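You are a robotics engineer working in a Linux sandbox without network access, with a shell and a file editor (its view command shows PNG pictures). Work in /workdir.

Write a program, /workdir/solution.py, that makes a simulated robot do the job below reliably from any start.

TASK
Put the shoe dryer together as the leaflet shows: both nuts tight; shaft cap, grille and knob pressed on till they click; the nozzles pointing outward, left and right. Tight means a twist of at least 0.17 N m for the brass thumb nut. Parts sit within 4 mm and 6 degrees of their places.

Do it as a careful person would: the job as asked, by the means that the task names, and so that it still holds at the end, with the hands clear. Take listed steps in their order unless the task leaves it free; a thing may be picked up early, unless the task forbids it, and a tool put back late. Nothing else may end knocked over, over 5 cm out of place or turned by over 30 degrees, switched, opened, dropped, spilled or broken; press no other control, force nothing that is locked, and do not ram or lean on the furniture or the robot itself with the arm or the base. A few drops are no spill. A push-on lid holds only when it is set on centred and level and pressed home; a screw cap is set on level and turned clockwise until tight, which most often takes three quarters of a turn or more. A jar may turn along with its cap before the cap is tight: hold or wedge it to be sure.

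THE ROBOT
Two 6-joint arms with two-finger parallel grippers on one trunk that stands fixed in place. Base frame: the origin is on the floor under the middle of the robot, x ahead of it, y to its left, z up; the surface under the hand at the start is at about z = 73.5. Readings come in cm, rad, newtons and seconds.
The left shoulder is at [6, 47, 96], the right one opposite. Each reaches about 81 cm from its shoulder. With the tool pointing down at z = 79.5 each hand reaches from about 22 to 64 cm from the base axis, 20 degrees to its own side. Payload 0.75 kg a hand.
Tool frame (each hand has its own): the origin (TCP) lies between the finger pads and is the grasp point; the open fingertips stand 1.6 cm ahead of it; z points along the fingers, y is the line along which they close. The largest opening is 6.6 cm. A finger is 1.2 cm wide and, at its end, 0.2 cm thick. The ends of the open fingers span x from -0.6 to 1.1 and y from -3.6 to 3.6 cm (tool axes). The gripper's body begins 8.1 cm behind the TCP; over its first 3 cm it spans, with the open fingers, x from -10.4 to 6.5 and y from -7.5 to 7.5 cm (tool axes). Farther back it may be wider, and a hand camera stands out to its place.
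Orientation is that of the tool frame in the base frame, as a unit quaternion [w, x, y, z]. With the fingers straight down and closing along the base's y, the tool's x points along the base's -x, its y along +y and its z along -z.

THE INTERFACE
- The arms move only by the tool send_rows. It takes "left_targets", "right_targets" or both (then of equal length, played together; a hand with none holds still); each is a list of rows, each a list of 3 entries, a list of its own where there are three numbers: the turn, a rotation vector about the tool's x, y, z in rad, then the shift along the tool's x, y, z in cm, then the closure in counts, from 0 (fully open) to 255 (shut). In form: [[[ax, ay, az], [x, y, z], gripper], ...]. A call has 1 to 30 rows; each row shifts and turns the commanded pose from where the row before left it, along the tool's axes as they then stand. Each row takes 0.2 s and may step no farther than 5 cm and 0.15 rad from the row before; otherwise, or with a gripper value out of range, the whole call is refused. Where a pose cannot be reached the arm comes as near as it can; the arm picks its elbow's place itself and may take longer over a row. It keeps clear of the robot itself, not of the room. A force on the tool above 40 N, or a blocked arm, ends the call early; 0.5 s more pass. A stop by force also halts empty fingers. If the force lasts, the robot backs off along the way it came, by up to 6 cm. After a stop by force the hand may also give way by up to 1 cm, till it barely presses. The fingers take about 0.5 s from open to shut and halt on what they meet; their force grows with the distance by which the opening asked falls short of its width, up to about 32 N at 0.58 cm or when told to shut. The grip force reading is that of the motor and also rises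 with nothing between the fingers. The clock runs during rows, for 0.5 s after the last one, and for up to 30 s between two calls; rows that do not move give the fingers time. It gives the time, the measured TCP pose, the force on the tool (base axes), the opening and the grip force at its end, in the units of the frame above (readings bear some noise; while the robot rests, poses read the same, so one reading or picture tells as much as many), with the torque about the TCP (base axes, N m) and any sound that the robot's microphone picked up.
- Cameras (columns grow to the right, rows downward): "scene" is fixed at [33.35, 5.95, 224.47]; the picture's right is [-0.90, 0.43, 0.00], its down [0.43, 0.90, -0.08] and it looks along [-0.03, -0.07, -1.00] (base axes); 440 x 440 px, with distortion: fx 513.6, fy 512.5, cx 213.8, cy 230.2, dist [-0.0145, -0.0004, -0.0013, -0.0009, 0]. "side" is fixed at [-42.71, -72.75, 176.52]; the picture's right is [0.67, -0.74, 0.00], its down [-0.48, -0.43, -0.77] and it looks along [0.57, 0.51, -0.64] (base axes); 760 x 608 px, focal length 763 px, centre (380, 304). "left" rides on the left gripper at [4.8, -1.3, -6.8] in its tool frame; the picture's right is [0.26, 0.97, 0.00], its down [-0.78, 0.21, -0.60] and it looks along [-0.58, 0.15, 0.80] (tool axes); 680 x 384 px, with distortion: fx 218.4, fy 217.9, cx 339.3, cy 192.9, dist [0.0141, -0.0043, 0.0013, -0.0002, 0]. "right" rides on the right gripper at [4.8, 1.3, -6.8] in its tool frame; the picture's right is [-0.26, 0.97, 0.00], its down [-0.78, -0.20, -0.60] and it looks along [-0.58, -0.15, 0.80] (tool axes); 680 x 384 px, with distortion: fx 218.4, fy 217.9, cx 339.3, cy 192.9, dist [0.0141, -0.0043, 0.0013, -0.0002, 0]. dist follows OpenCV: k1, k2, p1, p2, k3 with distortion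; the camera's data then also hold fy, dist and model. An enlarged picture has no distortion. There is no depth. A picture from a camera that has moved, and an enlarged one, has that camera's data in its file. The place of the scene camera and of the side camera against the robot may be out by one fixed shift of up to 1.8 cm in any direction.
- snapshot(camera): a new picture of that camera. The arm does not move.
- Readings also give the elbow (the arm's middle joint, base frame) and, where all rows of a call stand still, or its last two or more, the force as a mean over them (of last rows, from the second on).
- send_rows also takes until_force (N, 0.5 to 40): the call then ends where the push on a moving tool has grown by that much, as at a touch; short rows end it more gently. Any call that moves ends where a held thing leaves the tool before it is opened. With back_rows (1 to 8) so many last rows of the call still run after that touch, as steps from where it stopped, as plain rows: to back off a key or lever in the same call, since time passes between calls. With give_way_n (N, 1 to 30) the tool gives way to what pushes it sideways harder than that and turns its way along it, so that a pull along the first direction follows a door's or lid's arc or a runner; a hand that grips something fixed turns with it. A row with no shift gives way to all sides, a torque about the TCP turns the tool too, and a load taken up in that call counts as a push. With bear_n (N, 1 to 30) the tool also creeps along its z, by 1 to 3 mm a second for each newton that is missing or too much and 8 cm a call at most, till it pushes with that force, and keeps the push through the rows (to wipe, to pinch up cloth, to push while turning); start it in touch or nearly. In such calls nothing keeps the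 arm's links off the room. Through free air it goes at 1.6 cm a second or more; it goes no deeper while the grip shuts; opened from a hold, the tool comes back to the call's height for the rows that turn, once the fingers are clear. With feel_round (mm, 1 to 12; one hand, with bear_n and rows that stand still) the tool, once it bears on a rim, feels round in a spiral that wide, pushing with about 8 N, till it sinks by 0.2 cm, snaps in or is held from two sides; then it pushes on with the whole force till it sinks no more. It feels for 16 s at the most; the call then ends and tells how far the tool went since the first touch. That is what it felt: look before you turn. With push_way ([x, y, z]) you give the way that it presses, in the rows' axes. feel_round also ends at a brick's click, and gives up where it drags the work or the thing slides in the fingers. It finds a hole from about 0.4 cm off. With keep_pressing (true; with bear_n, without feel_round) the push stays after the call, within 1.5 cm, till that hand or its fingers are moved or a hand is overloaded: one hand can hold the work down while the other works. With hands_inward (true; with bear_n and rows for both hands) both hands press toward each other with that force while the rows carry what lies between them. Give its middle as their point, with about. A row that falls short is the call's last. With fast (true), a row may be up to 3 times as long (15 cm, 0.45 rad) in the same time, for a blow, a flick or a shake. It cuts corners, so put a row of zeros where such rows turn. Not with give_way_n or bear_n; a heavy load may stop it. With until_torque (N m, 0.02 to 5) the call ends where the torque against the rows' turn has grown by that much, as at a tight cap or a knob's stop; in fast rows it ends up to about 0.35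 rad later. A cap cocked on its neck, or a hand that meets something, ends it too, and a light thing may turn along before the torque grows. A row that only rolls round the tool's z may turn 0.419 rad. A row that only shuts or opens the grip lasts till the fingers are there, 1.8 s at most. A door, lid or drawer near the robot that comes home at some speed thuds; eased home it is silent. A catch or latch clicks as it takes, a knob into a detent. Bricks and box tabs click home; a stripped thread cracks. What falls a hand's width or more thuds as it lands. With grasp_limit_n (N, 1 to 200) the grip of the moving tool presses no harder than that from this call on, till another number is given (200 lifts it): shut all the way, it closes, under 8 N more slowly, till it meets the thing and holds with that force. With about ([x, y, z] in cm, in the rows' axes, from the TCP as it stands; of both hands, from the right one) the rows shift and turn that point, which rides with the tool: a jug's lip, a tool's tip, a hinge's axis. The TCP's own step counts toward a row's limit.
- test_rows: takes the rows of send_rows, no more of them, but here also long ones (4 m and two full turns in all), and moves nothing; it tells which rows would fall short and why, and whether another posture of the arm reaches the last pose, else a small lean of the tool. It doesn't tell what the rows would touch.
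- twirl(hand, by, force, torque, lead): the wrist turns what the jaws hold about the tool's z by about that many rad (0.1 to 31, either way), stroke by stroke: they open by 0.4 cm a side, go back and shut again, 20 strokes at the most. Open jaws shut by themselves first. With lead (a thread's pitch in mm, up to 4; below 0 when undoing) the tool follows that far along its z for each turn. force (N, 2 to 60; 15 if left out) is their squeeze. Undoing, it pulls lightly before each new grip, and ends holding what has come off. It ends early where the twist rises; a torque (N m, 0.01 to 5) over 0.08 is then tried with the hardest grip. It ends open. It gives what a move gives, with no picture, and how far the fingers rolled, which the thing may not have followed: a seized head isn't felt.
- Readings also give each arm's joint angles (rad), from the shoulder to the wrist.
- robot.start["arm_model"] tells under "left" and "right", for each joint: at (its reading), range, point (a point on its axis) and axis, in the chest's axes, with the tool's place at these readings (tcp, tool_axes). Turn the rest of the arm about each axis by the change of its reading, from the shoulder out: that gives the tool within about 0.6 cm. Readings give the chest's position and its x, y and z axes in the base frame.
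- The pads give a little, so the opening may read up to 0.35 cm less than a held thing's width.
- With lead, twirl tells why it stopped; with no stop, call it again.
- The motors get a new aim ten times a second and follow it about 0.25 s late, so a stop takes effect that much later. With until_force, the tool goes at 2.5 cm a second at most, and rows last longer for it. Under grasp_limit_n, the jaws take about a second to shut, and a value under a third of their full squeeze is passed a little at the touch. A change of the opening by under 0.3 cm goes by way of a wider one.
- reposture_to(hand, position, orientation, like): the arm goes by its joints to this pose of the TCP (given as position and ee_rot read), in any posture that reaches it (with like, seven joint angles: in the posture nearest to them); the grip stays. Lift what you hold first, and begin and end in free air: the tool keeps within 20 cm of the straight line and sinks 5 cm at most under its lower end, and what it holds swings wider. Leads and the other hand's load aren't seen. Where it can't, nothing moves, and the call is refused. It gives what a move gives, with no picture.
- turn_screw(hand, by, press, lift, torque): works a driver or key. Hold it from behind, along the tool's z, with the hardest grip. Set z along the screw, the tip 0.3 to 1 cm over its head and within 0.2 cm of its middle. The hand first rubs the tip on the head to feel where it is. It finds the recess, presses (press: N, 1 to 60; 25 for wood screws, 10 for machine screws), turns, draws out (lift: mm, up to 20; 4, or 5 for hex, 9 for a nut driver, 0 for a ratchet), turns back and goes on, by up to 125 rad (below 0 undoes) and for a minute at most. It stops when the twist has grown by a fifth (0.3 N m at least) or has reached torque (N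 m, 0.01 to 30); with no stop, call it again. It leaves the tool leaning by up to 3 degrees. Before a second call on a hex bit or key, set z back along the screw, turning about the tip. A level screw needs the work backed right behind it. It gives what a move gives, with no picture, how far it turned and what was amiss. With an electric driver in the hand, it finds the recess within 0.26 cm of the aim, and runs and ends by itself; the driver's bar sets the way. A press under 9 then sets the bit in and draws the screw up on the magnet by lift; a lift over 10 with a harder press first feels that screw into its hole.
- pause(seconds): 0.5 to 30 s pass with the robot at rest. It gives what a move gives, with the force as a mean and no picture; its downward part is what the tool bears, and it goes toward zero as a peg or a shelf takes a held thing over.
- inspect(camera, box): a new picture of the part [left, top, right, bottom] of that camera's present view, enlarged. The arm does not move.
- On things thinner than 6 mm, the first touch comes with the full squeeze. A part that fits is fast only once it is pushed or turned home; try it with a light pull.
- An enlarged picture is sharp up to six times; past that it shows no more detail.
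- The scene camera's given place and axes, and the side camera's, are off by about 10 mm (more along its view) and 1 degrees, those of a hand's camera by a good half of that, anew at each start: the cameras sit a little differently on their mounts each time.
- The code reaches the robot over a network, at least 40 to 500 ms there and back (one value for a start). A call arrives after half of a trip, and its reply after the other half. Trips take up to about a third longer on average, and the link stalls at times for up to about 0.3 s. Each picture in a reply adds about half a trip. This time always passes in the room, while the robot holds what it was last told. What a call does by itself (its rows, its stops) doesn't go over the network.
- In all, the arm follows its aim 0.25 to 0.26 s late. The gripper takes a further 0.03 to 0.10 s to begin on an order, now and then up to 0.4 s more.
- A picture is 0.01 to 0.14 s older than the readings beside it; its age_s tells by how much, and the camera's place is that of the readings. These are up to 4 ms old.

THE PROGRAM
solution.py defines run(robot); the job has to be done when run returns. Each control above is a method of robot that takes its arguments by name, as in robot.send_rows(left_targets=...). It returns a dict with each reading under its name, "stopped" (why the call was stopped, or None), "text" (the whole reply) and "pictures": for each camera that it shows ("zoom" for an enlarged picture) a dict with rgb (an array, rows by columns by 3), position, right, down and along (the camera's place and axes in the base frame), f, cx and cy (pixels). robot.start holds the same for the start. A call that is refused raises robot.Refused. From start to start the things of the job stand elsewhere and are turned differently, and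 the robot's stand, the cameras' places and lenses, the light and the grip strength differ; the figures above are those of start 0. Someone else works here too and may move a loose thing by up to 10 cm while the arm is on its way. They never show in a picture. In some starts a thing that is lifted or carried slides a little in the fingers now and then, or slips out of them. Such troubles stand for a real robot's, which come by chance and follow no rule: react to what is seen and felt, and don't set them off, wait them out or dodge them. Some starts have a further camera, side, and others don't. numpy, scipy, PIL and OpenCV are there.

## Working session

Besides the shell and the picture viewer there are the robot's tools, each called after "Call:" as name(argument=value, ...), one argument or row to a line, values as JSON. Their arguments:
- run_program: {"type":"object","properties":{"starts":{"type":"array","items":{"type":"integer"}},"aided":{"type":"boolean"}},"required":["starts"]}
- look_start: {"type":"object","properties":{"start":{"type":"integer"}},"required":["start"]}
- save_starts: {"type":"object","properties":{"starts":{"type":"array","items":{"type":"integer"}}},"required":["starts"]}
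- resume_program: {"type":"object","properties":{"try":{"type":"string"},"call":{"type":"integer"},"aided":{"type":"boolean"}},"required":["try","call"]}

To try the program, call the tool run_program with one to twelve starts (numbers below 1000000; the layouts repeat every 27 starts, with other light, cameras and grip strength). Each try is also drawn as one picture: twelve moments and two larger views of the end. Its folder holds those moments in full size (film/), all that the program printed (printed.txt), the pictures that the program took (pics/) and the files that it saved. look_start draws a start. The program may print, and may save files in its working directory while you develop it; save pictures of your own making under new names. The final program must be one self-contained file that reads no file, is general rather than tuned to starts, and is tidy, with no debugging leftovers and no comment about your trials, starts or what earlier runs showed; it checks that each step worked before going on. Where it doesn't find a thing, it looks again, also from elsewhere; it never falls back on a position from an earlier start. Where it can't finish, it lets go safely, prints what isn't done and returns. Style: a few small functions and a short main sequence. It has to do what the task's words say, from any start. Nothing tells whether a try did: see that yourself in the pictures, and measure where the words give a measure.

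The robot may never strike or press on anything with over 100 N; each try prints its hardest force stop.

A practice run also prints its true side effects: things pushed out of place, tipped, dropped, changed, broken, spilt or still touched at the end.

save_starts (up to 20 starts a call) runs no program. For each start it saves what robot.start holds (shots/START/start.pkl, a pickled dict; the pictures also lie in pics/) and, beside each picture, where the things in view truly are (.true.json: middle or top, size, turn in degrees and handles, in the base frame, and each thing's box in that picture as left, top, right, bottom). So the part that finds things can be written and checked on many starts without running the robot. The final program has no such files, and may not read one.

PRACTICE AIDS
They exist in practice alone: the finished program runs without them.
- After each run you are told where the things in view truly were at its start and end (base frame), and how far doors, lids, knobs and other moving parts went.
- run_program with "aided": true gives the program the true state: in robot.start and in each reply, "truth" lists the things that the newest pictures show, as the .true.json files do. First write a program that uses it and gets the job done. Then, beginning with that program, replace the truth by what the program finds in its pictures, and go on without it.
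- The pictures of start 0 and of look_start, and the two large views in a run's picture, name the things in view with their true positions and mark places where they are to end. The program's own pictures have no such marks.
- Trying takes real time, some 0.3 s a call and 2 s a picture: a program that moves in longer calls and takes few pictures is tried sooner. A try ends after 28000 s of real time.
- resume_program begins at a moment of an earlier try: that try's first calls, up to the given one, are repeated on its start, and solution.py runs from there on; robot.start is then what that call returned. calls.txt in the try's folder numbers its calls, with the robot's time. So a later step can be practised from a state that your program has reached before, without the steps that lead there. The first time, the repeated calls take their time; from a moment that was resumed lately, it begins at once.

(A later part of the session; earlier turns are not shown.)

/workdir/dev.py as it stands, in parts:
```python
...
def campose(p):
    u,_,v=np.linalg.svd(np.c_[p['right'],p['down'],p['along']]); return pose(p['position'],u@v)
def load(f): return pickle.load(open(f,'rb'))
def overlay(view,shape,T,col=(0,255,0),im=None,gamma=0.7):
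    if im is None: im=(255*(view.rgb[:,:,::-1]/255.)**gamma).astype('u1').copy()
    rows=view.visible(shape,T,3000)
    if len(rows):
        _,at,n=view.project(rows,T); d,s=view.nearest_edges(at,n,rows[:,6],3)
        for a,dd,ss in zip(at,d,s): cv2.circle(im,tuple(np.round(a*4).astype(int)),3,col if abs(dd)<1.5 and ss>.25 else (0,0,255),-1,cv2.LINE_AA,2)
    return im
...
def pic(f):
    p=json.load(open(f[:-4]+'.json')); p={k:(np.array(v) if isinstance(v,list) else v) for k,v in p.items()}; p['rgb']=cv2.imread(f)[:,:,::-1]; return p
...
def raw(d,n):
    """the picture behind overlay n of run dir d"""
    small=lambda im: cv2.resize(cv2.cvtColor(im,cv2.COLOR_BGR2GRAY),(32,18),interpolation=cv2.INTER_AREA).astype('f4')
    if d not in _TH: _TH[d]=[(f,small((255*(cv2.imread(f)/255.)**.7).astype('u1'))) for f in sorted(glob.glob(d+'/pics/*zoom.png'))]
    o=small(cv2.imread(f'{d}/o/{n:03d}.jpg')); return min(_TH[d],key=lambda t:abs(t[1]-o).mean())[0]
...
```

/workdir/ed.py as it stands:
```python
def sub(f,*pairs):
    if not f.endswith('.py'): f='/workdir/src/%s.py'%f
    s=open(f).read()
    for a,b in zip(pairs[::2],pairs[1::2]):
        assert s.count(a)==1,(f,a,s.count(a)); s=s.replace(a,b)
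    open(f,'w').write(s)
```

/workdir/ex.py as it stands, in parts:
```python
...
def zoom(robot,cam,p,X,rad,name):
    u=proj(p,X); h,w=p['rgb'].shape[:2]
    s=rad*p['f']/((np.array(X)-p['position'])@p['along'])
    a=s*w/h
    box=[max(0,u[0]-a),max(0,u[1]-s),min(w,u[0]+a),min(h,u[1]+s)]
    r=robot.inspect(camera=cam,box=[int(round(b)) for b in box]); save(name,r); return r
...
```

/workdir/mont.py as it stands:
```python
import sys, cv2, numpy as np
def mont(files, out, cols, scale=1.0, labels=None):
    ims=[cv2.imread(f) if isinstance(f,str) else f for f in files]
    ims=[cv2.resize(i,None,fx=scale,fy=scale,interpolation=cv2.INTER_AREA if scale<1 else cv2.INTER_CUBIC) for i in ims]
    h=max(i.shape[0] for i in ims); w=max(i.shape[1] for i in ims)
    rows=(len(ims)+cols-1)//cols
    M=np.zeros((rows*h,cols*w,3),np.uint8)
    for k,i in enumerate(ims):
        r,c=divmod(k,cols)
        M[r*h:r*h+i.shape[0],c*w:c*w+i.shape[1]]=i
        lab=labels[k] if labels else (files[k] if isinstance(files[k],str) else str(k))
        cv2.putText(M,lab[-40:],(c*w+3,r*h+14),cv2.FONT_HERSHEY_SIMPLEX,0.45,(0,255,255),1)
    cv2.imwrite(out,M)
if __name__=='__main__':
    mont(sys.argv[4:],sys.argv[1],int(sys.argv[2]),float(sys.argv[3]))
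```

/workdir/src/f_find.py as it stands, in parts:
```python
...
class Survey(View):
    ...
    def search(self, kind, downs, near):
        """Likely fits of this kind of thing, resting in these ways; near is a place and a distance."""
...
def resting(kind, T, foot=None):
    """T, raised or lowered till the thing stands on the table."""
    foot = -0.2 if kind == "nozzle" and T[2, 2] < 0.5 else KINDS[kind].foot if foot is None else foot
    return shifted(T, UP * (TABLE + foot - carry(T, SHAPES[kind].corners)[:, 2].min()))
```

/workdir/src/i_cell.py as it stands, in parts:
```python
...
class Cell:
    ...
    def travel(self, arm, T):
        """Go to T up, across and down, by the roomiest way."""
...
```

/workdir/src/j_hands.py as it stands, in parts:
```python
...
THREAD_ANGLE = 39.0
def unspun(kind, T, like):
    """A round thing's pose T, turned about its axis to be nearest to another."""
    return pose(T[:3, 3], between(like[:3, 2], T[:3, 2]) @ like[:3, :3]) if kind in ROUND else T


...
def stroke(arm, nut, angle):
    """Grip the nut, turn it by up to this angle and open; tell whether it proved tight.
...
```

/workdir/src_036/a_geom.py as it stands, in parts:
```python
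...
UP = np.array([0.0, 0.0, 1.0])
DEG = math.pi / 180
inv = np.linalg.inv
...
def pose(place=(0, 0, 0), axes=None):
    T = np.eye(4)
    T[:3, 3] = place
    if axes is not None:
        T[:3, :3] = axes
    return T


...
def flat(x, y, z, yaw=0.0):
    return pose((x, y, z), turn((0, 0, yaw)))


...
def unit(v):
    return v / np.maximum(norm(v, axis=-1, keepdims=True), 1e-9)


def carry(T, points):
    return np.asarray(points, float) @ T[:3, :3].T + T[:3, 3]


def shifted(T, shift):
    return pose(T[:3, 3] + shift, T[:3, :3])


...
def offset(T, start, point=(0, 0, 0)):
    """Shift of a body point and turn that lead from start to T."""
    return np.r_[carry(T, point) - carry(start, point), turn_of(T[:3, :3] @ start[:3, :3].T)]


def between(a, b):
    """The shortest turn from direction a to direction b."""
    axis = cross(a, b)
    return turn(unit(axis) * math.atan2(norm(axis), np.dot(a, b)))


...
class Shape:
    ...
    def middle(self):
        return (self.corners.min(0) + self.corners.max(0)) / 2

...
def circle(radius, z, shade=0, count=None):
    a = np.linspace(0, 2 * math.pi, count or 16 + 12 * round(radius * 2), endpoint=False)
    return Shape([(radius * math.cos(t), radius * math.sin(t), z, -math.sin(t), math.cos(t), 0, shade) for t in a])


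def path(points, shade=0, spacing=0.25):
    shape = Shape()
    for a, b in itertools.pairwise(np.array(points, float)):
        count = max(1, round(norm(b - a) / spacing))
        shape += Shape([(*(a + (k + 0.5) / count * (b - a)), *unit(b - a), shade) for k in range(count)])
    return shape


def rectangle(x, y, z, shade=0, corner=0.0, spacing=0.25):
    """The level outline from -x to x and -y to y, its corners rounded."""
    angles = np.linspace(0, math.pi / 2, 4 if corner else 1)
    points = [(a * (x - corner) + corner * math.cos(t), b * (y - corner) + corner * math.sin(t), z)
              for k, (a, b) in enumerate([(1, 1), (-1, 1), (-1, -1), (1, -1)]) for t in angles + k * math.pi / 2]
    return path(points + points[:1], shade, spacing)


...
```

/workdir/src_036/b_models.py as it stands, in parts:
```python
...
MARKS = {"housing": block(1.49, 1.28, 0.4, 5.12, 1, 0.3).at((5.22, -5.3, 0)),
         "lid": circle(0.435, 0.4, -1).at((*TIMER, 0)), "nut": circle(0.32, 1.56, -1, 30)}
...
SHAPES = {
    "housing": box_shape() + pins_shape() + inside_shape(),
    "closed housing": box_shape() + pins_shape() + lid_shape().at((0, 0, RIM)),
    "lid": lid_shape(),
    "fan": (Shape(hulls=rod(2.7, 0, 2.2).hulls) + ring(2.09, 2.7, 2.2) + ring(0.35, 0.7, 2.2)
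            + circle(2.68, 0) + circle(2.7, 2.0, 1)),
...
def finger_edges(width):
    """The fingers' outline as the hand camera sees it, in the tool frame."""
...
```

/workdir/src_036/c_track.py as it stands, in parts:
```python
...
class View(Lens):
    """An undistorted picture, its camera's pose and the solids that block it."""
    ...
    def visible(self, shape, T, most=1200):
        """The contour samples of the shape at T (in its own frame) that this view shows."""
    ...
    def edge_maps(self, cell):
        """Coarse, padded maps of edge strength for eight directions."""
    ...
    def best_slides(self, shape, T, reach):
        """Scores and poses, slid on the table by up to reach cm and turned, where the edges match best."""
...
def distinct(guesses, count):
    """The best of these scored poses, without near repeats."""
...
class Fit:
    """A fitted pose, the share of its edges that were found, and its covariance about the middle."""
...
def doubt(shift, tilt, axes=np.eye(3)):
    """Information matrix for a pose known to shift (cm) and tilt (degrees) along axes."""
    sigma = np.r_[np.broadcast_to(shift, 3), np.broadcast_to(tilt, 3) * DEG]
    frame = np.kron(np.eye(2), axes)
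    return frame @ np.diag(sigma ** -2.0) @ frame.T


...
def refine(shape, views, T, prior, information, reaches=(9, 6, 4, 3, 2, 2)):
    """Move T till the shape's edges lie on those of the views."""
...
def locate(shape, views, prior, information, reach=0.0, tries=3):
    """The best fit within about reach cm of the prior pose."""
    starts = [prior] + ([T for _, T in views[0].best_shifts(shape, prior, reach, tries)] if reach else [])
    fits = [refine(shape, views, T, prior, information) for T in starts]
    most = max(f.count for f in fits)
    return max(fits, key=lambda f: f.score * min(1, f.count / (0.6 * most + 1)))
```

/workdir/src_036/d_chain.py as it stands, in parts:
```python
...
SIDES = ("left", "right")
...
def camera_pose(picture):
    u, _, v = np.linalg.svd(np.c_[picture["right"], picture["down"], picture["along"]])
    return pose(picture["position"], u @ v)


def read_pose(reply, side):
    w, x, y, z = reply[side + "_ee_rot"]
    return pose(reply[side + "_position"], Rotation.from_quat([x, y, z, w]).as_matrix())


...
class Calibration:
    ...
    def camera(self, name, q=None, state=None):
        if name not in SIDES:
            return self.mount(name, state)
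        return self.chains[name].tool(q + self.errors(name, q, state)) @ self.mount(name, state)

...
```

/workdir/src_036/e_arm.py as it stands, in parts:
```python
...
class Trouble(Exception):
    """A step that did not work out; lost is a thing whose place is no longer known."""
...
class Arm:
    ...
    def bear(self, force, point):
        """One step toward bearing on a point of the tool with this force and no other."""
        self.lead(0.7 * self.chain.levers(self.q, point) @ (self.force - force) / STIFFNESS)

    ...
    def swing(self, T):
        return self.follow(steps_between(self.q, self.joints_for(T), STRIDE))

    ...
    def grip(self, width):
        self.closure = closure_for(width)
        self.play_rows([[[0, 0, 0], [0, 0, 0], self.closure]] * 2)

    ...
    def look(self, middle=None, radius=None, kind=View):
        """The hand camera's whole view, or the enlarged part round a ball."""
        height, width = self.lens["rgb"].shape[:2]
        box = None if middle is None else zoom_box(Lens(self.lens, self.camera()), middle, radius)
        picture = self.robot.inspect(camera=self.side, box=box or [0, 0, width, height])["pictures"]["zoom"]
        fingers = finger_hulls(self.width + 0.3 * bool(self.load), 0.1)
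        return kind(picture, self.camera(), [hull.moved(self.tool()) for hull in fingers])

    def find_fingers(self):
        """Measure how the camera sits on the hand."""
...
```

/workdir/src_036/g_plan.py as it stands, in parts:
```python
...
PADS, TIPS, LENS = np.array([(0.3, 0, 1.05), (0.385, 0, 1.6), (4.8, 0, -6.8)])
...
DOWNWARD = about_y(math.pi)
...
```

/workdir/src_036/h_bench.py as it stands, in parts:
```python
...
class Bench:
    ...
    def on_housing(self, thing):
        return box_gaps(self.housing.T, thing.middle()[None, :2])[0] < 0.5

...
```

View /workdir/v/a.png

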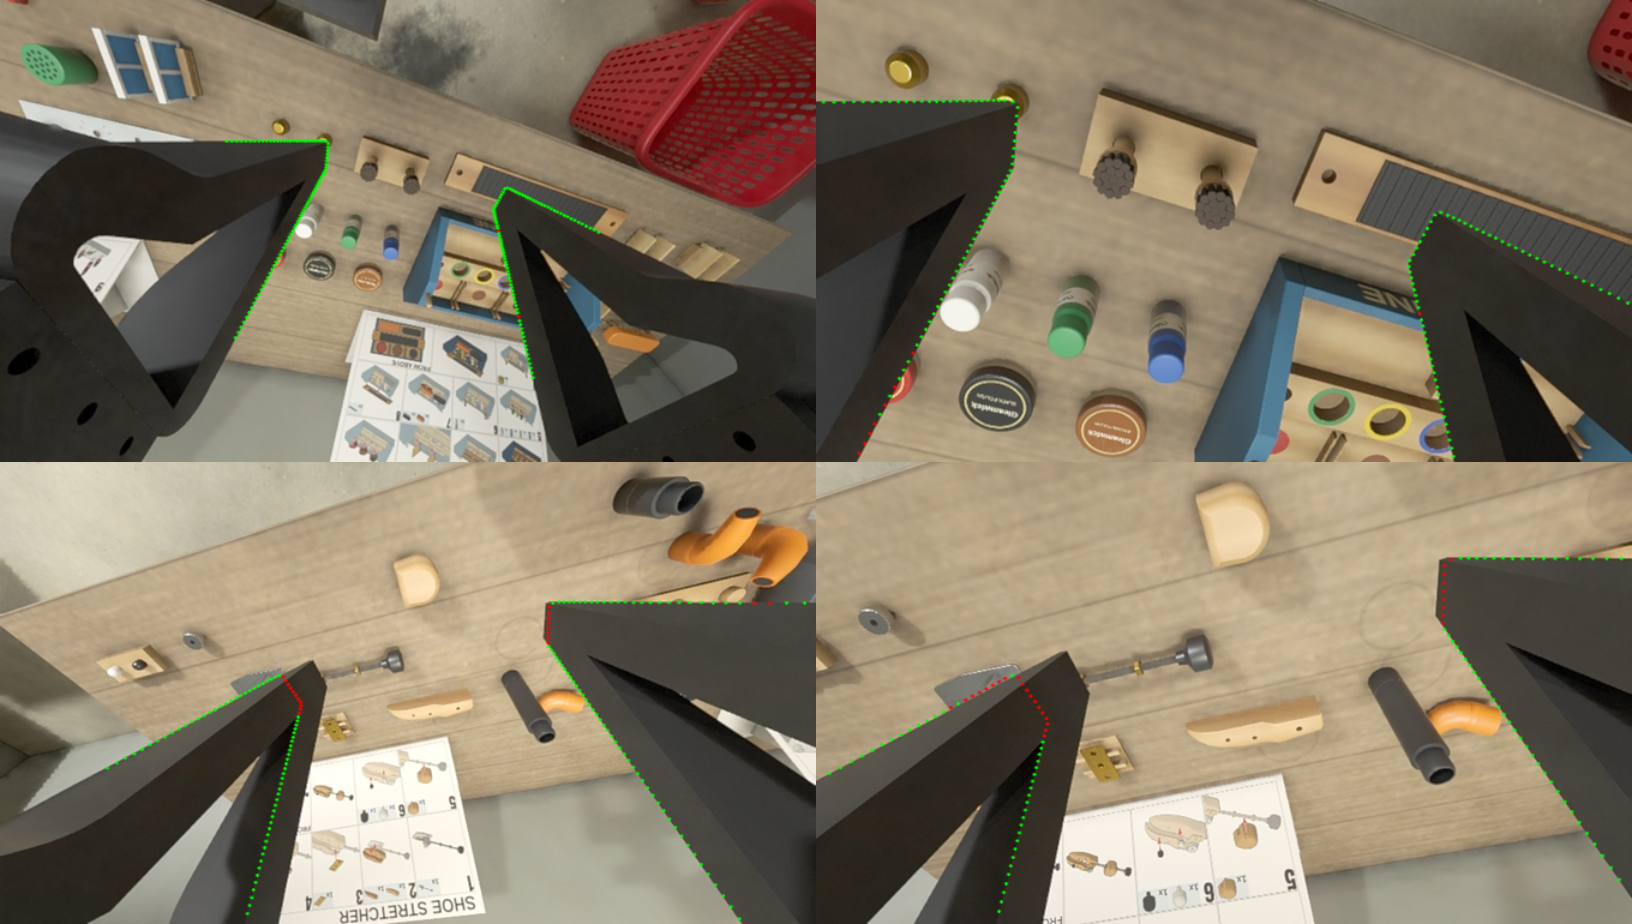

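```bash
cd /workdir; python - <<'E'
from ed import sub
sub('c_track','''    def best_slides(self, shape, T, reach):
        """Scores and poses, slid on the table by up to reach cm and turned, where the edges match best."""
        rows, maps, found = self.visible(shape, T, 120), np.array(self.edge_maps(6)), []
        steps = np.arange(-reach, reach + 0.1, 0.4)
        shifts = np.stack(np.meshgrid(steps, steps, [0]), -1).reshape(-1, 3)
        for yaw in np.arange(-2.5 * reach, 2.5 * reach + 1, 2.5) * DEG if len(rows) > 12 else []:
''','''    def best_slides(self, shape, T, steps, yaws):
        """Scores and poses, moved by these steps along x, y and z and turned, where the edges match best."""
        rows, maps, found = self.visible(shape, T, 120), np.array(self.edge_maps(6)), []
        shifts = np.stack(np.meshgrid(*steps), -1).reshape(-1, 3)
        for yaw in yaws if len(rows) > 12 else []:
''')
sub('i_cell','''            fits = [refine(shape, [view], S, S, unsure) for _, S in distinct(view.best_slides(shape, T, reach), 6)]
''','''            steps, yaws = np.arange(-reach, reach + 0.1, 0.4), np.arange(-reach, reach + 0.1) * 2.5 * DEG
            guesses = distinct(view.best_slides(shape, T, (steps, steps, 0), yaws), 6)
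            fits = [refine(shape, [view], S, S, unsure) for _, S in guesses]
''')
sub('e_arm','''        for radius, reach, depths in ((99, 1.5, np.arange(-5, 6) * 0.5), (3.5, 0.2, [0])):
            shape, tool = finger_edges(self.width), self.tool()
            view = self.look(carry(tool, (0, 0, 1)), radius)
            view.blockers = []
            fits = [locate(shape, [view], shifted(tool, d * view.camera[:3, 2]), doubt(0.6, 0.8), reach) for d in depths]
            fit = refine(shape, [view], max(fits, key=lambda f: f.score).T, tool, doubt(0.6, 0.8))
            print(self.side, "fingers", round(fit.score, 2), offset(fit.T, tool, (0, 0, 1.6))[:3])  #dbg
            if fit.score < 0.66:
                return False
''','''        for radius, reach in (99, 2.4), (3.5, 0.0):
            view = self.look(carry(self.tool(), (0, 0, 1)), radius)
            fit = fit_fingers(view, self.tool(), self.width, reach)
            print(self.side, "fingers", round(fit.score, 2), offset(fit.T, self.tool(), (0, 0, 1.6))[:3])  #dbg
            if fit.score < 0.7:
                return False
''','''class Arm:
''','''def fit_fingers(view, tool, width, reach):
    """The tool's pose as its own camera shows it, within reach cm of where it should be."""
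    shape, steps, view.blockers = finger_edges(width), np.arange(-reach, reach + 0.01, 0.1), []
    guesses = [guess for z in steps[::2] for guess in distinct(view.best_slides(shape, tool, (steps, steps, z), [0]), 2)]
    return max((refine(shape, [view], T, tool, doubt(0.6, 0.8)) for _, T in guesses), key=lambda fit: fit.score, default=Fit(tool))


class Arm:
''')
E
cat > t75.py <<'E'
from dev import *
cv2.setNumThreads(1)
seen=set(); jobs=[]
for d in sorted(glob.glob('runs/03*_start*'))[::-1]:
    s=d.split('start')[1]
    if s in seen or not os.path.exists(d+'/over0.pkl') or not glob.glob(d+'/pics/*zoom.png'): continue
    seen.add(s); jobs.append(d)
for d in jobs[int(sys.argv[1])::2]:
    P=[pic(f) for f in sorted(glob.glob(d+'/pics/0*zoom.png'))[:4]]; st=load(d+'/over0.pkl')['start']; out=[]; t=time.time()
    for side,p in zip(SIDES,P[::2]):
        mount=inv(read_pose(st,side))@camera_pose(pic(d+f'/pics/000_{side}.png'))
        f=fit_fingers(View(p,mount),np.eye(4),6.6,2.4); out+=[side[0],round(f.score,2),offset(f.T,np.eye(4),(0,0,1.6))[:3]]
    print(d[5:],*out,round(time.time()-t,1),flush=True)
E
(timeout 500 python t75.py 0 & timeout 500 python t75.py 1; wait) | tr -s ' ' | sort
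```

```text
034_start163 l 0.86 [-0.01 -0.03 0.25] r 0.93 [ 0. -0.12 0.68] 1.3
034_start165 l 0.86 [-0.16 -0.08 -0.16] r 0.91 [0.1 0.38 0.19] 1.3
034_start166 l 0.87 [ 0.19 -0.09 -0.66] r 0.88 [ 0.27 -0.29 0.13] 1.3
034_start170 l 0.87 [ 0.25 0.14 -1.5 ] r 0.91 [ 0.75 -0.05 0.18] 1.3
034_start171 l 0.87 [-0.3 0.08 1.2 ] r 0.8 [ 0.36 -0.34 -1.26] 1.3
034_start173 l 0.85 [-0.12 -0.01 0.19] r 0.94 [-0.37 0.4 0.24] 1.2
034_start181 l 0.9 [-0.32 0.55 0.9 ] r 0.91 [ 0.8 0.07 -1.15] 1.3
034_start186 l 0.88 [-0.01 -0.33 -0.2 ] r 0.92 [ 0.82 -0.39 -0.65] 1.3
034_start188 l 0.89 [ 0.86 -0.09 -0.61] r 0.93 [-0.28 0.6 0.3 ] 1.3
034_start99 l 0.77 [-1.03 -0.3 1.23] r 0.86 [-0.65 -0.25 0.41] 1.3
035_start189 l 0.89 [-0.15 -0.21 -0.46] r 0.9 [-0.13 -0.51 0.34] 1.2
035_start191 l 0.9 [-0.58 -0.43 0.61] r 0.89 [-0.59 0.34 0.66] 1.3
035_start195 l 0.9 [-0.8 0.15 0.25] r 0.9 [ 0.56 1.04 -0.61] 1.3
035_start196 l 0.88 [ 0.68 0.12 -0.7 ] r 0.91 [-0.56 -0.43 0.23] 1.3
035_start208 l 0.92 [0.03 0.25 0.39] r 0.92 [-0.22 -0.18 0.51] 1.3
036_start103 l 0.85 [ 0.23 -0.11 0.31] r 0.85 [-0.33 0.62 0.26] 1.3
036_start182 l 0.76 [ 0.54 -0.65 -0.43] r 0.93 [-1.2 0.32 0.62] 1.3
036_start194 l 0.89 [ 0.12 -0.28 0.02] r 0.93 [-0.06 -0.77 0.04] 1.3
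036_start217 l 0.89 [ 1.12 0.06 -1.21] r 0.91 [-0.21 0.43 0.2 ] 1.3
036_start225 l 0.89 [-0.46 0.08 0.77] r 0.84 [-0.53 -0.35 0.21] 1.2
036_start229 l 0.85 [-0.14 0.42 0.03] r 0.91 [ 0.68 0.15 -1.1 ] 1.3
036_start230 l 0.87 [-0.13 -0. -0.02] r 0.91 [-0.46 -0.1 0.12] 1.2
036_start232 l 0.83 [-0.55 0.43 0.75] r 0.9 [ 0.07 -0.1 -0.08] 1.2
036_start235 l 0.91 [ 0.6 -0.36 -0.05] r 0.89 [0.76 0.07 0.15] 1.3
036_start241 l 0.86 [ 0.34 0.15 -1. ] r 0.91 [-0.47 -0.33 0.42] 1.2
037_start219 l 0.84 [-0.17 0.15 0.4 ] r 0.91 [0.18 0.14 0.53] 1.2
037_start242 l 0.82 [ 0.53 0.12 -0.53] r 0.86 [ 0.88 0.13 -0.2 ] 1.2
037_start244 l 0.89 [ 0.76 -0.55 -0.14] r 0.88 [ 0.11 -0.44 0.07] 1.2
037_start248 l 0.86 [-0.73 0.13 0.29] r 0.88 [ 0.22 -0.09 0.43] 1.2
037_start252 l 0.85 [0.72 0.04 0.77] r 0.93 [ 0.96 0.91 -1.51] 1.2
037_start253 l 0.86 [ 0.22 -0.58 -0.13] r 0.87 [ 0.51 0.09 -0.67] 1.2
037_start257 l 0.84 [-0.35 -0.04 0.92] r 0.91 [-0.23 0.48 -0.83] 1.2
037_start261 l 0.82 [-0.78 0.2 1.19] r 0.88 [-0.21 0.08 -0.51] 1.2
037_start265 l 0.87 [ 0.63 -0.38 -0.56] r 0.89 [ 0. -0.1 0.04] 1.2
037_start269 l 0.88 [-0.09 -0.11 0.08] r 0.92 [ 0.37 0.45 -0.87] 1.2
```

```bash
cd /workdir; cat > t73.py <<'E'
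from dev import *
cv2.setNumThreads(1)
HUB=rectangle(0.42,0.42,0,0,0,0.07)+rectangle(0.26,0.26,0,0,0,0.07)
BORE=circle(0.32,1.56,0,30)
over=pose((0,0,2.22),DOWNWARD)
dirs=sorted(glob.glob('runs/03[57]_start*'))[int(sys.argv[1])::2]
ims=[]
for d in dirs:
    L=open(d+'/log.txt').read()
    ns=[int(n) for n in re.findall(r'MOVE nut.*\n(?:  travel.*\n)*  track nut.*\n +\[o(\d+)\]',L)]
    ns+=[n+1 for n in ns]+[int(n) for n in re.findall(r'track nut.*\n +\[o(\d+)\].*\n  FINAL',L)]
    if '244' in d: ns+=[89,90,91,92,93,94,95,96]
    out=[]
    for n in sorted(ns)[:18]:
        p=pic(raw(d,n)); v=View(p,campose(p)); S=SHAPES['nut']
        ray=unit(v.camera[:3,:3]@np.r_[(v.size/2-v.centre)/v.f,1])
        fit=max((locate(S,[v],pose(v.eye+ray*r-S.middle),doubt(2,5),1.5) for r in(9.5,10.5,12,13.5,15)),key=lambda f:f.score)
        h=refine(BORE,[v],fit.T,fit.T,doubt(0.05,0.1),(4,3,2)).score
        hub=max((refine(HUB,[v],T,T,doubt(0.05,(1,1,6)),(4,3,2)) for a in range(0,90,10) for T in [fit.T@over@flat(0,0,0,a*DEG)]),key=lambda f:f.score)
        if fit.score>.4: out.append('%d:%.2f/%.2f%s'%(n,h,hub.score,'*'*bool(hub.score>h)))
        if hub.score>h and fit.score>.4: ims.append(cv2.resize(overlay(v,HUB,hub.T),(400,226)))
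    print(d,' '.join(out),flush=True)
ims=(ims+[0*ims[0]]*12)[:12]; cv2.imwrite('v/b%s.png'%sys.argv[1],np.vstack([np.hstack(ims[k:k+4]) for k in(0,4,8)]))
E
rm -f v/a.png v/b?.png; (timeout 500 python t73.py 0 & timeout 500 python t73.py 1; wait); python -c "
import cv2,numpy as np; cv2.imwrite('v/a.png',np.vstack([cv2.imread('v/b%d.png'%k) for k in(0,1)]))"
```

```text
runs/035_start191 6:0.90/0.14 7:0.89/0.15 11:0.90/0.18 12:0.88/0.13 21:0.89/0.15 22:0.42/0.66* 23:0.26/0.38* 32:0.92/0.15 33:0.92/0.15 42:0.85/0.16
runs/035_start189 6:0.92/0.10 7:0.92/0.08 11:0.92/0.09 12:0.92/0.08 21:0.92/0.14 22:0.94/0.17 23:0.87/0.16 28:0.94/0.17 30:0.01/0.04* 34:0.00/0.01* 35:0.94/0.17
runs/035_start195 6:0.68/0.11 7:0.63/0.12 11:0.89/0.12 12:0.89/0.13 21:0.84/0.14
runs/035_start208 6:0.75/0.20 7:0.68/0.14 14:0.89/0.11 15:0.89/0.11 24:0.83/0.13
runs/037_start242 28:0.84/0.10 29:0.76/0.13 38:0.85/0.16 60:0.65/0.14 61:0.59/0.13 70:0.79/0.12
runs/035_start194 9:0.04/0.02 10:0.00/0.00* 10:0.00/0.00* 11:0.00/0.00* 11:0.00/0.00* 12:0.00/0.00* 16:0.95/0.06 17:0.90/0.10 58:0.92/0.11 59:0.89/0.13 100:0.89/0.11 101:0.87/0.10 142:0.88/0.10 143:0.85/0.09 184:0.90/0.14 185:0.86/0.08
runs/035_start196 6:0.90/0.11 7:0.90/0.05 11:0.91/0.06 12:0.90/0.05 27:0.93/0.18 28:0.91/0.05 29:0.92/0.12
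runs/037_start248 11:0.60/0.20 12:0.67/0.12 39:0.77/0.11 40:0.71/0.11 49:0.90/0.12 71:0.83/0.14 72:0.89/0.15 81:0.89/0.14
runs/037_start219 6:0.94/0.08 7:0.92/0.11 34:0.91/0.13 35:0.86/0.13 44:0.88/0.10 60:0.85/0.13 61:0.87/0.14 70:0.83/0.12
runs/037_start253 34:0.94/0.13 35:0.87/0.19 44:0.76/0.10 59:0.94/0.14 60:0.90/0.13 69:0.90/0.10
runs/037_start261 11:0.78/0.14 12:0.81/0.10 26:0.88/0.13 27:0.85/0.11 49:0.70/0.22 50:0.79/0.28 59:0.81/0.11 75:0.75/0.20 76:0.75/0.14 85:0.55/0.10
runs/037_start269 24:0.95/0.13 25:0.95/0.09 34:0.94/0.11 55:0.83/0.22 56:0.94/0.12 65:0.85/0.14
runs/037_start244 6:0.89/0.14 7:0.88/0.17 39:0.91/0.14 40:0.86/0.14 49:0.87/0.06 66:0.18/0.40* 67:0.13/0.37* 88:0.13/0.45* 89:0.45/0.63* 90:0.19/0.56* 91:0.14/0.34* 92:0.10/0.67* 93:0.18/0.40* 94:0.11/0.25* 95:0.19/0.52* 96:0.15/0.35*
runs/037_start252 24:0.79/0.15 25:0.58/0.09 80:0.45/0.17 81:0.40/0.11 103:0.87/0.13 104:0.57/0.11
runs/037_start257 33:0.85/0.11 34:0.79/0.11 43:0.94/0.09 60:0.92/0.13 61:0.91/0.15 70:0.94/0.16
runs/037_start265 
```

View /workdir/v/a.png

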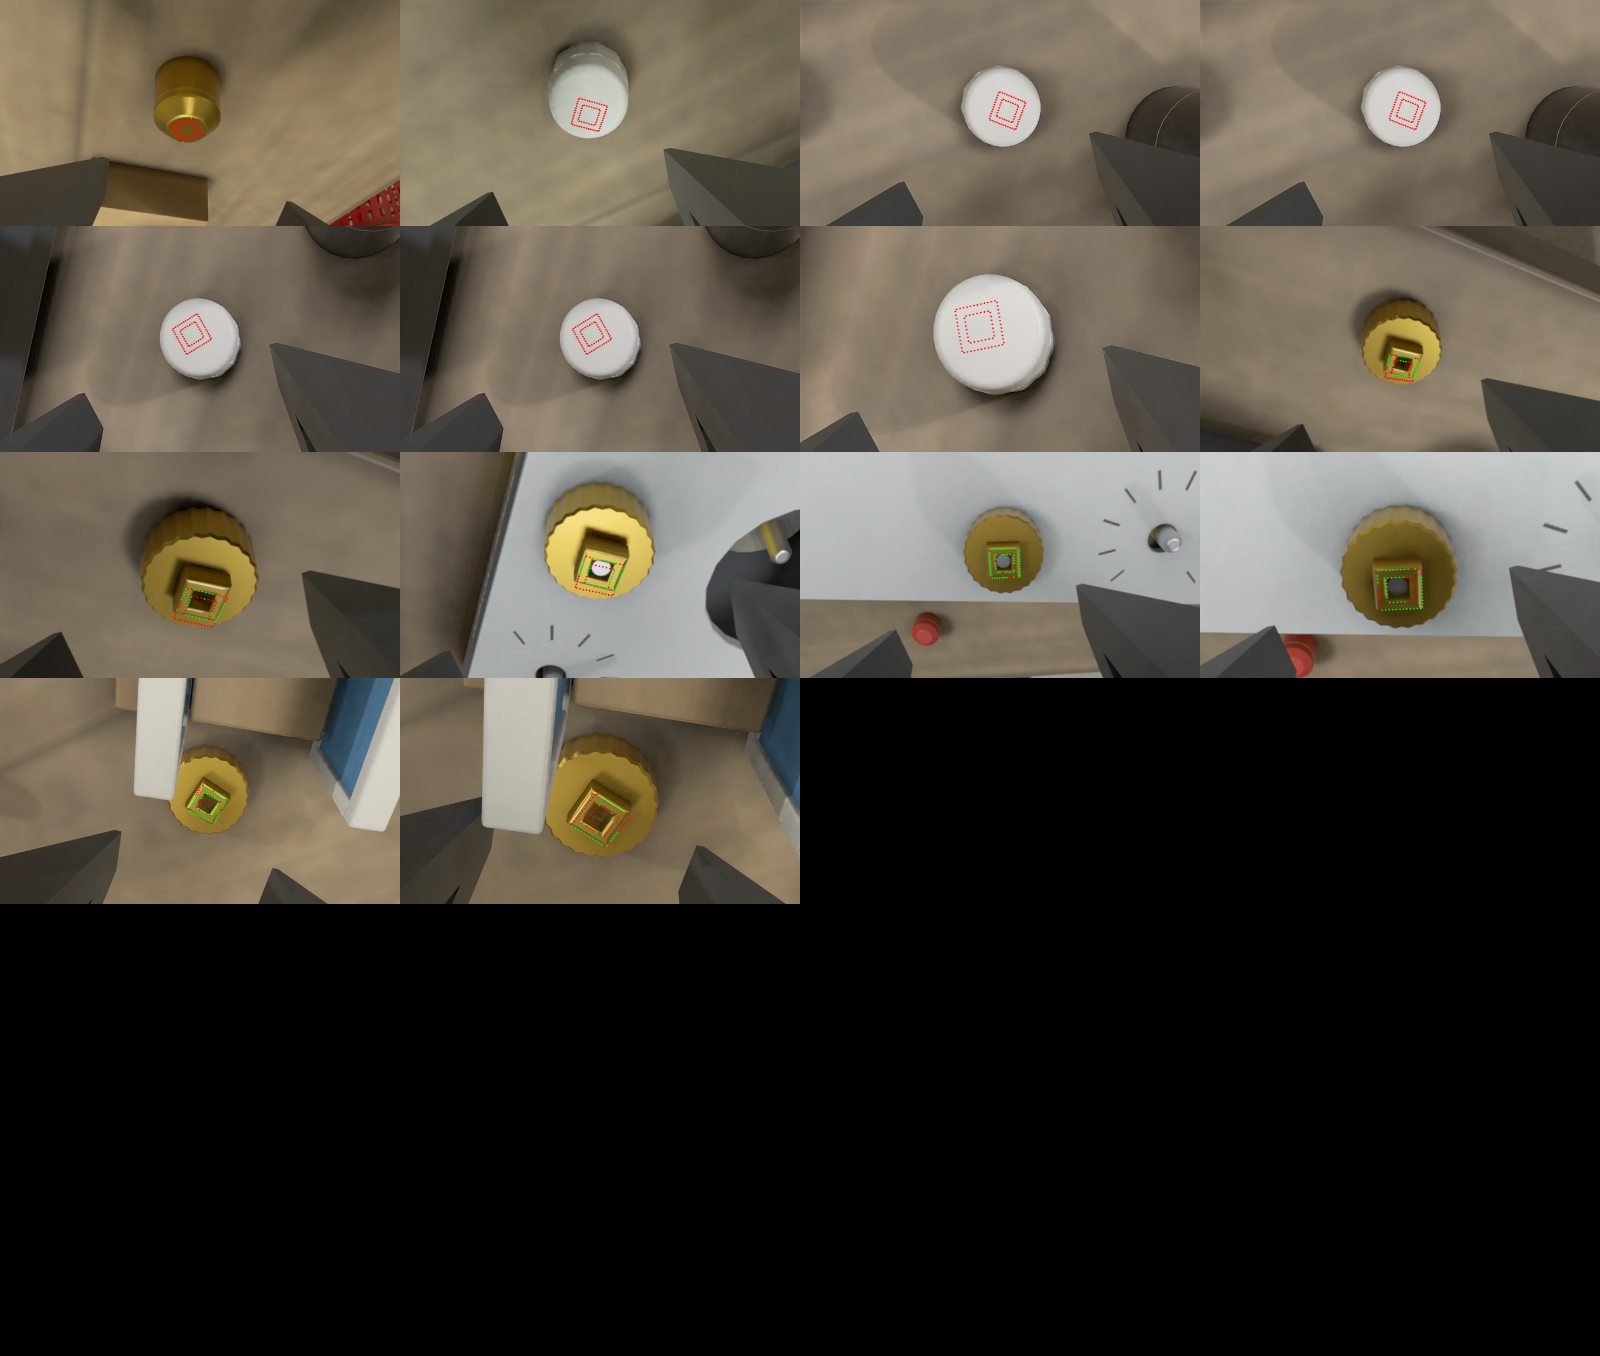

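```bash
cd /workdir; awk '/TIGHTEN/{n++} n==1' runs/037_start242/log.txt | grep -v "\[o" | cut -c1-260 | head -32; echo; awk '/TIGHTEN/{n++} n==3' runs/037_start242/log.txt | grep -v "\[o" | cut -c1-160 | tail -n +34 | head -70
```

```text
TIGHTEN left 7.5 3.9000000000000012 [ 0.07 -0.08 -0.99]
  travel right [ 24. -66. 106.] risk 1.1 32
  travel left [44.76  2.6  86.93] risk 1.2 34
  track nut 0.66 141 0.66 [ 0.03 -0.09  0.33] [ 0.01 -0.03  0.  ]
  track nut 0.66 143 0.66 [-0.   -0.03  0.07] [0.03 0.05 0.01]
   ease 1.01 left 0.32 [ 0.5 -1.8  2.5] None
   ease 0.32 left 0.42 [ 3.7 -3.1 -0.1] None
   ease 0.42 left 0.1 [ 2.3 -3.2 -0.4] None
  at pick [-0.07 -0.07 -0.  ]
   stroke 0.0 twist -0.02 idle -0.02 [ 3.7 -5.1  5.3] 2.41 [-0.06  0.1   0.38 -0.16  0.09  0.44] None
  track nut 0.57 142 0.57 [ 0.07 -0.01 -0.14] [-0.02  0.14  0.05]
   nut [ 0.1  -0.13  0.32] tool [ 0.09  0.03  0.94  0.15  0.05 -0.61]
   stroke 3.8 twist -0.07 idle 0.0 [-2.4  3.2 -0.1] 2.28 [0. 0. 0. 0. 0. 0.] stopped in row 5 (left hand): the torque grew by the amount asked; the commanded pose is now the measured one
    wrench -1.797 twist -0.03 idle 0.0 [ 3.  -5.6  6. ] 2.27
    wrench -1.715 twist 0.07 idle 0.0 [ 6.6 -6.9  3.2] 2.27
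    wrench -1.609 twist 0.12 idle 0.0 [ 7.3 -7.7  4. ] 2.27
    wrench -1.51 twist 0.12 idle 0.0 [ 3.7 -4.8  1.6] 2.27
    wrench -1.414 twist 0.12 idle 0.0 [ 5.4 -6.3  2.1] 2.27
    wrench -1.322 twist 0.21 idle 0.0 [ 3.4 -4.7  4.3] 2.27
    wrench -1.268 twist 0.27 idle 0.0 [ 4.  -4.2  1.1] 2.26
    wrench -1.225 twist 0.31 idle 0.0 [ 5.5 -6.2  7.2] 2.27
  track nut 0.6 142 0.6 [-0.23  0.37 -0.08] [-0.1  -0.01  0.19]
   nut [-0.14  0.24  0.25] tool [ 0.07 -0.05 -0.35  0.08  0.32  0.14]
   stroke 4.8 twist -0.06 idle -0.02 [-0.8  3.9  0.7] 2.27 [0. 0. 0. 0. 0. 0.] stopped in row 9 (left hand): the torque grew by the amount asked; the commanded pose is now the measured one
    wrench -1.278 twist -0.05 idle -0.02 [ 5.4 -5.6  4.6] 2.23
    wrench -1.199 twist 0.25 idle -0.02 [-1.2  0.4  0.3] 2.23
    wrench -1.163 twist 0.37 idle -0.02 [ 2.3 -4.6  8. ] 2.23
  housing 0.6 394 [-0.26  0.91  0.11] [0.05 0.29 0.49]
  track nut 0.6 142 0.6 [ 0.04 -0.38 -0.09] [-0.09  0.12  0.02]
  TIGHT 2 5.9 [-0.1  -0.14  0.69]
Trouble: the nut is not tight yet
  travel left [ 24.  66. 106.] risk 1.2 36

   stroke 34.1 twist 0.03 idle 0.04 [-4.   0.4  1.8] 2.31 [-0.16  0.21  0.27 -0.2  -0.02  0.15] None
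  track nut 0.6 143 0.6 [-0.02 -0.03 -0.12] [-0.14 -0.08 -1.07]
   nut [ 0.04 -0.17  0.05] tool [-0.04 -0.1   0.33 -0.83 -1.06  0.07]
   stroke 37.9 twist 0.02 idle -0.01 [-0.2 -2.1  0.7] 2.39 [0. 0. 0. 0. 0. 0.] stopped in row 11 (right hand): the torque grew by the amount asked; the commande
    wrench -1.16 twist 0.02 idle -0.01 [4.5 3.6 5.5] 2.32
    wrench -1.076 twist 0.16 idle -0.01 [ 1.5 -2.2  3.3] 2.35
    wrench -1.02 twist 0.08 idle -0.01 [ 2.5 -2.1  6.1] 2.3
    wrench -0.92 twist 0.11 idle -0.01 [ 0.5 -5.4  5.9] 2.14
  track nut 0.6 144 0.6 [ 0.09  0.04 -0.  ] [-0.09 -0.13 -0.6 ]
   nut [ 0.13 -0.13  0.06] tool [-0.19 -0.12 -0.13  0.97  0.2  -0.78]
   stroke 39.3 twist -0.06 idle -0.01 [-1.1 -1.5 -0.6] 2.35 [0. 0. 0. 0. 0. 0.] stopped in row 5 (right hand): the torque grew by the amount asked; the commande
    wrench -1.911 twist 0.02 idle -0.01 [8.6 9.1 7.9] 2.34
    wrench -1.835 twist 0.24 idle -0.01 [6.6 6.  4.2] 2.32
    wrench -1.783 twist 0.23 idle -0.01 [5.  7.2 2.9] 2.33
    wrench -1.73 twist 0.26 idle -0.01 [7.  9.6 5.2] 2.36
    wrench -1.682 twist 0.22 idle -0.01 [7.4 9.7 5.9] 2.38
    wrench -1.631 twist 0.22 idle -0.01 [7.2 9.3 6.1] 2.4
  track nut 0.61 143 0.61 [-0.01  0.01 -0.  ] [ 0.04 -0.09  0.64]
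   nut [ 0.13 -0.11  0.06] tool [ 0.   -0.11 -0.17  0.21 -1.53  0.37]
   stroke 40.0 twist -0.02 idle -0.01 [-2.5 -2.4  0.1] 2.39 [0. 0. 0. 0. 0. 0.] stopped in row 12 (right hand): the held thing left the tool; the commanded pose
  track nut 0.59 143 0.59 [ 0.35  0.45 -0.03] [-0.01  0.   -0.09]
   nut [0.47 0.34 0.03] tool [-0.37 -0.57 -0.22  0.77 -0.95 -0.1 ]
   stroke 41.4 twist -0.03 idle 0.02 [-2.8 -3.  -0.5] 2.4 [0. 0. 0. 0. 0. 0.] stopped in row 7 (right hand): the torque grew by the amount asked; the commanded 
    wrench -1.78 twist 0.1 idle 0.02 [6.3 8.5 8.4] 2.35
    wrench -1.695 twist 0.2 idle 0.02 [3.3 6.4 6. ] 2.36
    wrench -1.642 twist 0.12 idle 0.02 [2.8 6.1 8.3] 2.37
  track nut 0.64 142 0.64 [-0.04 -0.12  0.03] [-0.07  0.05 -0.89]
   nut [0.44 0.22 0.06] tool [ 0.   -0.02 -0.59 -1.52 -0.5   0.44]
   stroke 42.1 twist -0.0 idle 0.0 [-2.5 -2.7  0.4] 2.39 [0. 0. 0. 0. 0. 0.] stopped in row 22 (right hand): the torque grew by the amount asked; the commanded 
    wrench 0.126 twist 0.15 idle 0.0 [8.2 8.4 7.6] 2.35
    wrench 0.166 twist 0.18 idle 0.0 [1.9 1.9 3.4] 2.34
    wrench 0.215 twist 0.13 idle 0.0 [-0.4 -1.4 -0.6] 2.38
    wrench 0.308 twist 0.15 idle 0.0 [-2.4 -0.9  2.6] 2.4
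    wrench 0.419 twist 0.14 idle 0.0 [-3.2 -0.1  1.8] 2.4
  track nut 0.62 143 0.62 [-0.  0. -0.] [ 0.06 -0.05  0.72]
   nut [0.44 0.23 0.06] tool [-0.16 -0.19 -0.3  -0.62 -0.15  0.31]
   stroke 44.9 twist -0.04 idle 0.0 [-2.5 -2.7  0.1] 2.41 [0. 0. 0. 0. 0. 0.] stopped in row 12 (right hand): the torque grew by the amount asked; the commanded
    wrench -0.926 twist 0.04 idle 0.0 [8.4 7.7 8.8] 2.38
    wrench -0.843 twist 0.19 idle 0.0 [-2.9 -6.2  6.4] 2.36
    wrench -0.799 twist 0.3 idle 0.0 [-2.4 -5.   8.6] 2.33
  track nut 0.61 142 0.61 [ 0.04  0.04 -0.03] [ 0.06 -0.01  0.66]
   nut [0.48 0.26 0.03] tool [-0.48  0.26 -0.68  0.65 -0.36 -0.19]
   stroke 46.4 twist -0.16 idle 0.02 [-1.4 -1.3  0.5] 2.15 [0. 0. 0. 0. 0. 0.] stopped in row 10 (right hand): the torque grew by the amount asked; the commande
    wrench -1.128 twist -0.09 idle 0.02 [5.6 4.8 8.2] 2.08
    wrench -1.048 twist 0.2 idle 0.02 [-0.8 -8.  12.5] 1.99
  track nut 0.59 143 0.59 [0.22 0.2  0.02] [-0.08 -0.1  -0.6 ]
   nut [0.7  0.46 0.06] tool [-0.48 -0.46 -0.59  1.28  2.61 -1.33]
   stroke 47.6 twist -0.01 idle -0.01 [1.6 0.5 1.6] 2.12 [0. 0. 0. 0. 0. 0.] stopped in row 17 (right hand): the held thing left the tool; the commanded pose is
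  track nut 0.62 103 0.62 [-0.48  0.45  0.12] [-0.17 -0.1  -2.01]
   nut [0.22 0.91 0.17] tool [ 1.6  -1.66  0.18 -0.04  0.07 -2.3 ]
   stroke 49.5 twist -0.06 idle -0.0 [ 4.8  2.7 -0.2] 1.97 [0. 0. 0. 0. 0. 0.] stopped in row 6 (right hand): the torque grew by the amount asked; the commanded
    wrench -1.796 twist -0.04 idle -0.0 [7.1 6.8 7.9] 1.9
    wrench -1.714 twist 0.15 idle -0.0 [ 3.8 -0.7  4.4] 1.73
  track nut 0.6 136 0.6 [-0.45  0.23 -0.03] [ 0.14 -0.15  2.25]
   nut [-0.24  1.14  0.15] tool [ 0.01 -0.24 -0.41 -1.08  0.54  1.25]
   stroke 50.1 twist 0.17 idle 0.04 [-2.5 -1.3  0.5] 2.39 [-0.24  0.25  0.27 -0.19 -0.27  0.23] None
  track nut 0.61 136 0.61 [-0.03 -0.05 -0.  ] [ 0.07 -0.13  1.26]
   nut [-0.27  1.09  0.15] tool [-0.32 -0.04 -0.01 -0.97  0.68  0.57]
  housing 0.7 285 [-0.3   1.02 -0.08] [-0.34  0.04 -0.59]
  track nut 0.61 142 0.61 [ 0.21 -0.99 -0.13] [0.32 1.77 0.  ]
  TIGHT 0 53.9 [-0.05  0.1   0.02]
Trouble: the nut is not tight yet
  travel right [ 24. -66. 106.] risk 1.0 29
  housing 0.55 912 [ 0.03  0.06 -0.01] [-0.01  0.03  0.15]
  found nozzle 0.38 [ 41.27 -46.48  79.45] -0.33
```

```bash
cd /workdir; cat > q5.py <<'E'
import re,glob,sys,numpy as np
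np.set_printoptions(precision=2,suppress=True,linewidth=200)
for pat in sys.argv[1:]:
    A=[];B=[]
    for f in sorted(glob.glob('runs/%s/log.txt'%pat)):
        if '244' in f or '252' in f: continue
        L=open(f).read()
        for s in L.split('   stroke ')[1:]:
            m=re.search(r'   nut \[(.*?)\] tool \[(.*?)\]',s)
            if m: (B if 'wrench' in s else A).append(np.array((m[1]+' '+m[2]).split(),float))
    for n,X in('plain',A),('wrench',B):
        X=np.array(X); print(pat,n,len(X),'\n mean',X.mean(0),'\n std ',X.std(0),'\n max ',abs(X).max(0))
E
python q5.py '036_*' '037_*'
```

```text
036_* plain 235 
 mean [ 0.24 -0.16  0.08 -0.03 -0.01  0.01 -0.17  0.01  0.08] 
 std  [0.41 0.42 0.08 0.19 0.2  0.45 0.56 0.57 0.58] 
 max  [2.03 1.78 0.29 0.67 0.64 1.31 1.62 2.11 1.93]
036_* wrench 32 
 mean [ 0.36 -0.15  0.09 -0.04 -0.01 -0.16 -0.14  0.06  1.21] 
 std  [0.54 0.65 0.06 0.16 0.13 0.21 0.57 0.54 0.92] 
 max  [2.11 1.8  0.23 0.39 0.32 0.62 1.66 1.49 3.11]
037_* plain 137 
 mean [ 0.05 -0.09  0.07 -0.01 -0.04  0.02 -0.4   0.32 -0.07] 
 std  [0.37 0.39 0.08 0.23 0.21 0.27 0.79 0.86 0.6 ] 
 max  [0.91 1.34 0.32 1.6  1.66 0.94 2.72 2.99 2.3 ]
037_* wrench 32 
 mean [ 0.12 -0.11  0.06 -0.04 -0.03 -0.16 -0.33  0.12  0.06] 
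 std  [0.44 0.57 0.08 0.15 0.13 0.28 0.71 0.7  0.68] 
 max  [0.99 1.38 0.25 0.48 0.46 0.68 1.52 2.61 1.82]
```

```bash
cd /workdir; python - <<'E'
from ed import sub
sub('b_models','''"nut": circle(0.32, 1.56, -1, 30)}
''','''"nut": circle(0.32, 1.56, -1, 30),
         "bore": circle(0.32, 1.56, 0, 30), "hub": rectangle(0.42, 0.42, 0.08, 0, 0, 0.07) + rectangle(0.26, 0.26, 0.08, 0, 0, 0.07)}
''')
sub('j_hands','''def track(cell, arm, thing, reach, tilt=None, guesses=()):
''','''def read_face(view, nut, on_table):
    """See whether a level nut shows its round bore or its square hub, and turn its pose over
    to agree; tell whether it shows either."""
    over = pose((0, 0, 2.22), DOWNWARD)
    upright = nut.T if nut.T[2, 2] > 0 else nut.T @ over
    bore = refine(MARKS["bore"], [view], upright, upright, doubt(0.05, 0.1), (4, 3, 2)).score
    hub = max(refine(MARKS["hub"], [view], T, T, doubt(0.05, (1, 1, 6)), (4, 3, 2)).score
              for a in range(0, 90, 10) for T in [upright @ over @ flat(0, 0, 0, a * DEG)])
    print("  face", round(bore, 2), round(hub, 2), round(nut.T[2, 2], 2))  #dbg
    if (hub - bore) * nut.T[2, 2] > 0.06:
        nut.T, sight = nut.T @ over, view.eye - nut.middle()
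        nut.T = shifted(nut.T, on_table * sight * (resting("nut", nut.T) - nut.T)[2, 3] / sight[2])
    return max(bore, hub) > 0.12


def track(cell, arm, thing, reach, tilt=None, guesses=()):
''','''    thing.T = unspun(thing.kind, fit.T, thing.T)
    return True


def swung''','''    thing.T = unspun(thing.kind, fit.T, thing.T)
    if thing.kind == "nut" and not thing.slot and abs(thing.T[2, 2]) > 0.9:
        return read_face(view, thing, not cell.bench.on_housing(thing))
    return True


def swung''','''    arm.grip(0)
    arm.bear(8 * UP, PADS)
''','''    arm.grip(0)
''','''        proofs = proofs + 1 if stroke(arm, nut, angle) else 0
''','''        before = nut.turned
        proofs = stroke(arm, nut, angle) + proofs * int(nut.turned - before < 0.8 * angle)
''','''till it proves tight twice in a row."""''','''till it proves tight twice without turning freely in between."""''',
'''        raise Trouble("the nut is not tight yet")''','''        raise Trouble("the nut is not tight yet", nut if nut.turned > 1.7 * THREAD_ANGLE else None)''')
sub('e_arm','''    def find_fingers(self):
        """Measure how the camera sits on the hand."""
        for radius, reach in (99, 2.4), (3.5, 0.0):''','''    def find_fingers(self, least):
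        """Measure how the camera sits on the hand; tell whether the fingers showed well enough."""
        for radius, reach in (99, 2.6), (3.5, 0.0):''','''            if fit.score < 0.7:
''','''            if fit.score < least:
''')
sub('i_cell','''            arm.find_fingers()
''','''            for least, spin in (0.75, 30), (0.7, -60), (0.6, 30):
                if arm.find_fingers(least):
                    break
                arm.swing(arm.tool() @ flat(0, 0, 0, spin * DEG))
''')
E
ls runs/*/over0.pkl | wc -l; ls runs/*/survey.pkl | wc -l; cat t18.py; df -h . | tail -1
```

```text
90
27
from dev import *
import io,contextlib
for s in map(int,sys.argv[1:]):
    d=survey(s); m=merge(d['tiles']); tr=truths(d['truth']); cal=Calibration(d['start'])
    V=Survey(m,campose(m),PLATFORM.hulls); buf=io.StringIO()
    with contextlib.redirect_stdout(buf):
        fix=[T for k,T,t in tr if k=='housing'][0]@inv(V.take('housing',1)[0])
        V=Survey(m,fix@campose(m),PLATFORM.hulls); H=[T for k,T,t in tr if k=='housing'][0]; H[2,3]=TABLE+FEET
        cal.mounts['scene']=campose(m); cal.state[-3:]=*H[:2,3],yaw_of(H); cal.cover[-3:,-3:]=np.diag([.01,.01,1e-5])
        V=View(m,campose(m)); T=inv(fix)@H; cal.see_housing('scene',None,V,refine(SHAPES['housing'],[V],T,T,doubt(1,1)))
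        V=Survey(m,cal.camera('scene'),PLATFORM.hulls); V.edge=V.table_edge(); B=Bench(cal.chains)
        for kind in KINDS:
            B.things+=[Thing(kind,T) for T in V.take(kind,KINDS[kind].count)]
            if kind=='lid': V.claim_backdrop()
    B.furnish(); V.claim([h for t in B.all('stand') for h in t.hulls()])
    ground,table=V.clutter(B.grid)
    pickle.dump(([(t.kind,t.T) for t in B.things],ground,table,d['start']['arm_model'],d['start']['chest position']),open(f'v/things{s}.pkl','wb'))
    bad=[]
    for k,T,t in tr:
        c=np.array(t['centre']); ds=[norm((x.middle()-c)[:2]) for x in B.all(k)]
        if not ds or min(ds)>(1.2 if k!='nozzle' else 1.6 if t.get('tilt',0)<5 else 3.5): bad.append((k,c[:2].tolist(),np.round(min(ds,default=99),1)))
        elif k=='nozzle' and abs(math.acos(B.all(k)[np.argmin(ds)].T[2,2])/DEG-t.get('tilt',0))>15: bad.append((k,c[:2].tolist(),'tilt'))
    if bad: print('BAD',bad,'\n',buf.getvalue())
    print(s,len(B.things),[l.split()[-5] if 0 else ' '.join(l.split()[1:3]) for l in buf.getvalue().splitlines() if l.split()[1] in('nut','knob','rack')],[k for k in KINDS if len(B.all(k))<KINDS[k].count],flush=True)
/dev/vda        252G  8.8G   73G  11% /
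```

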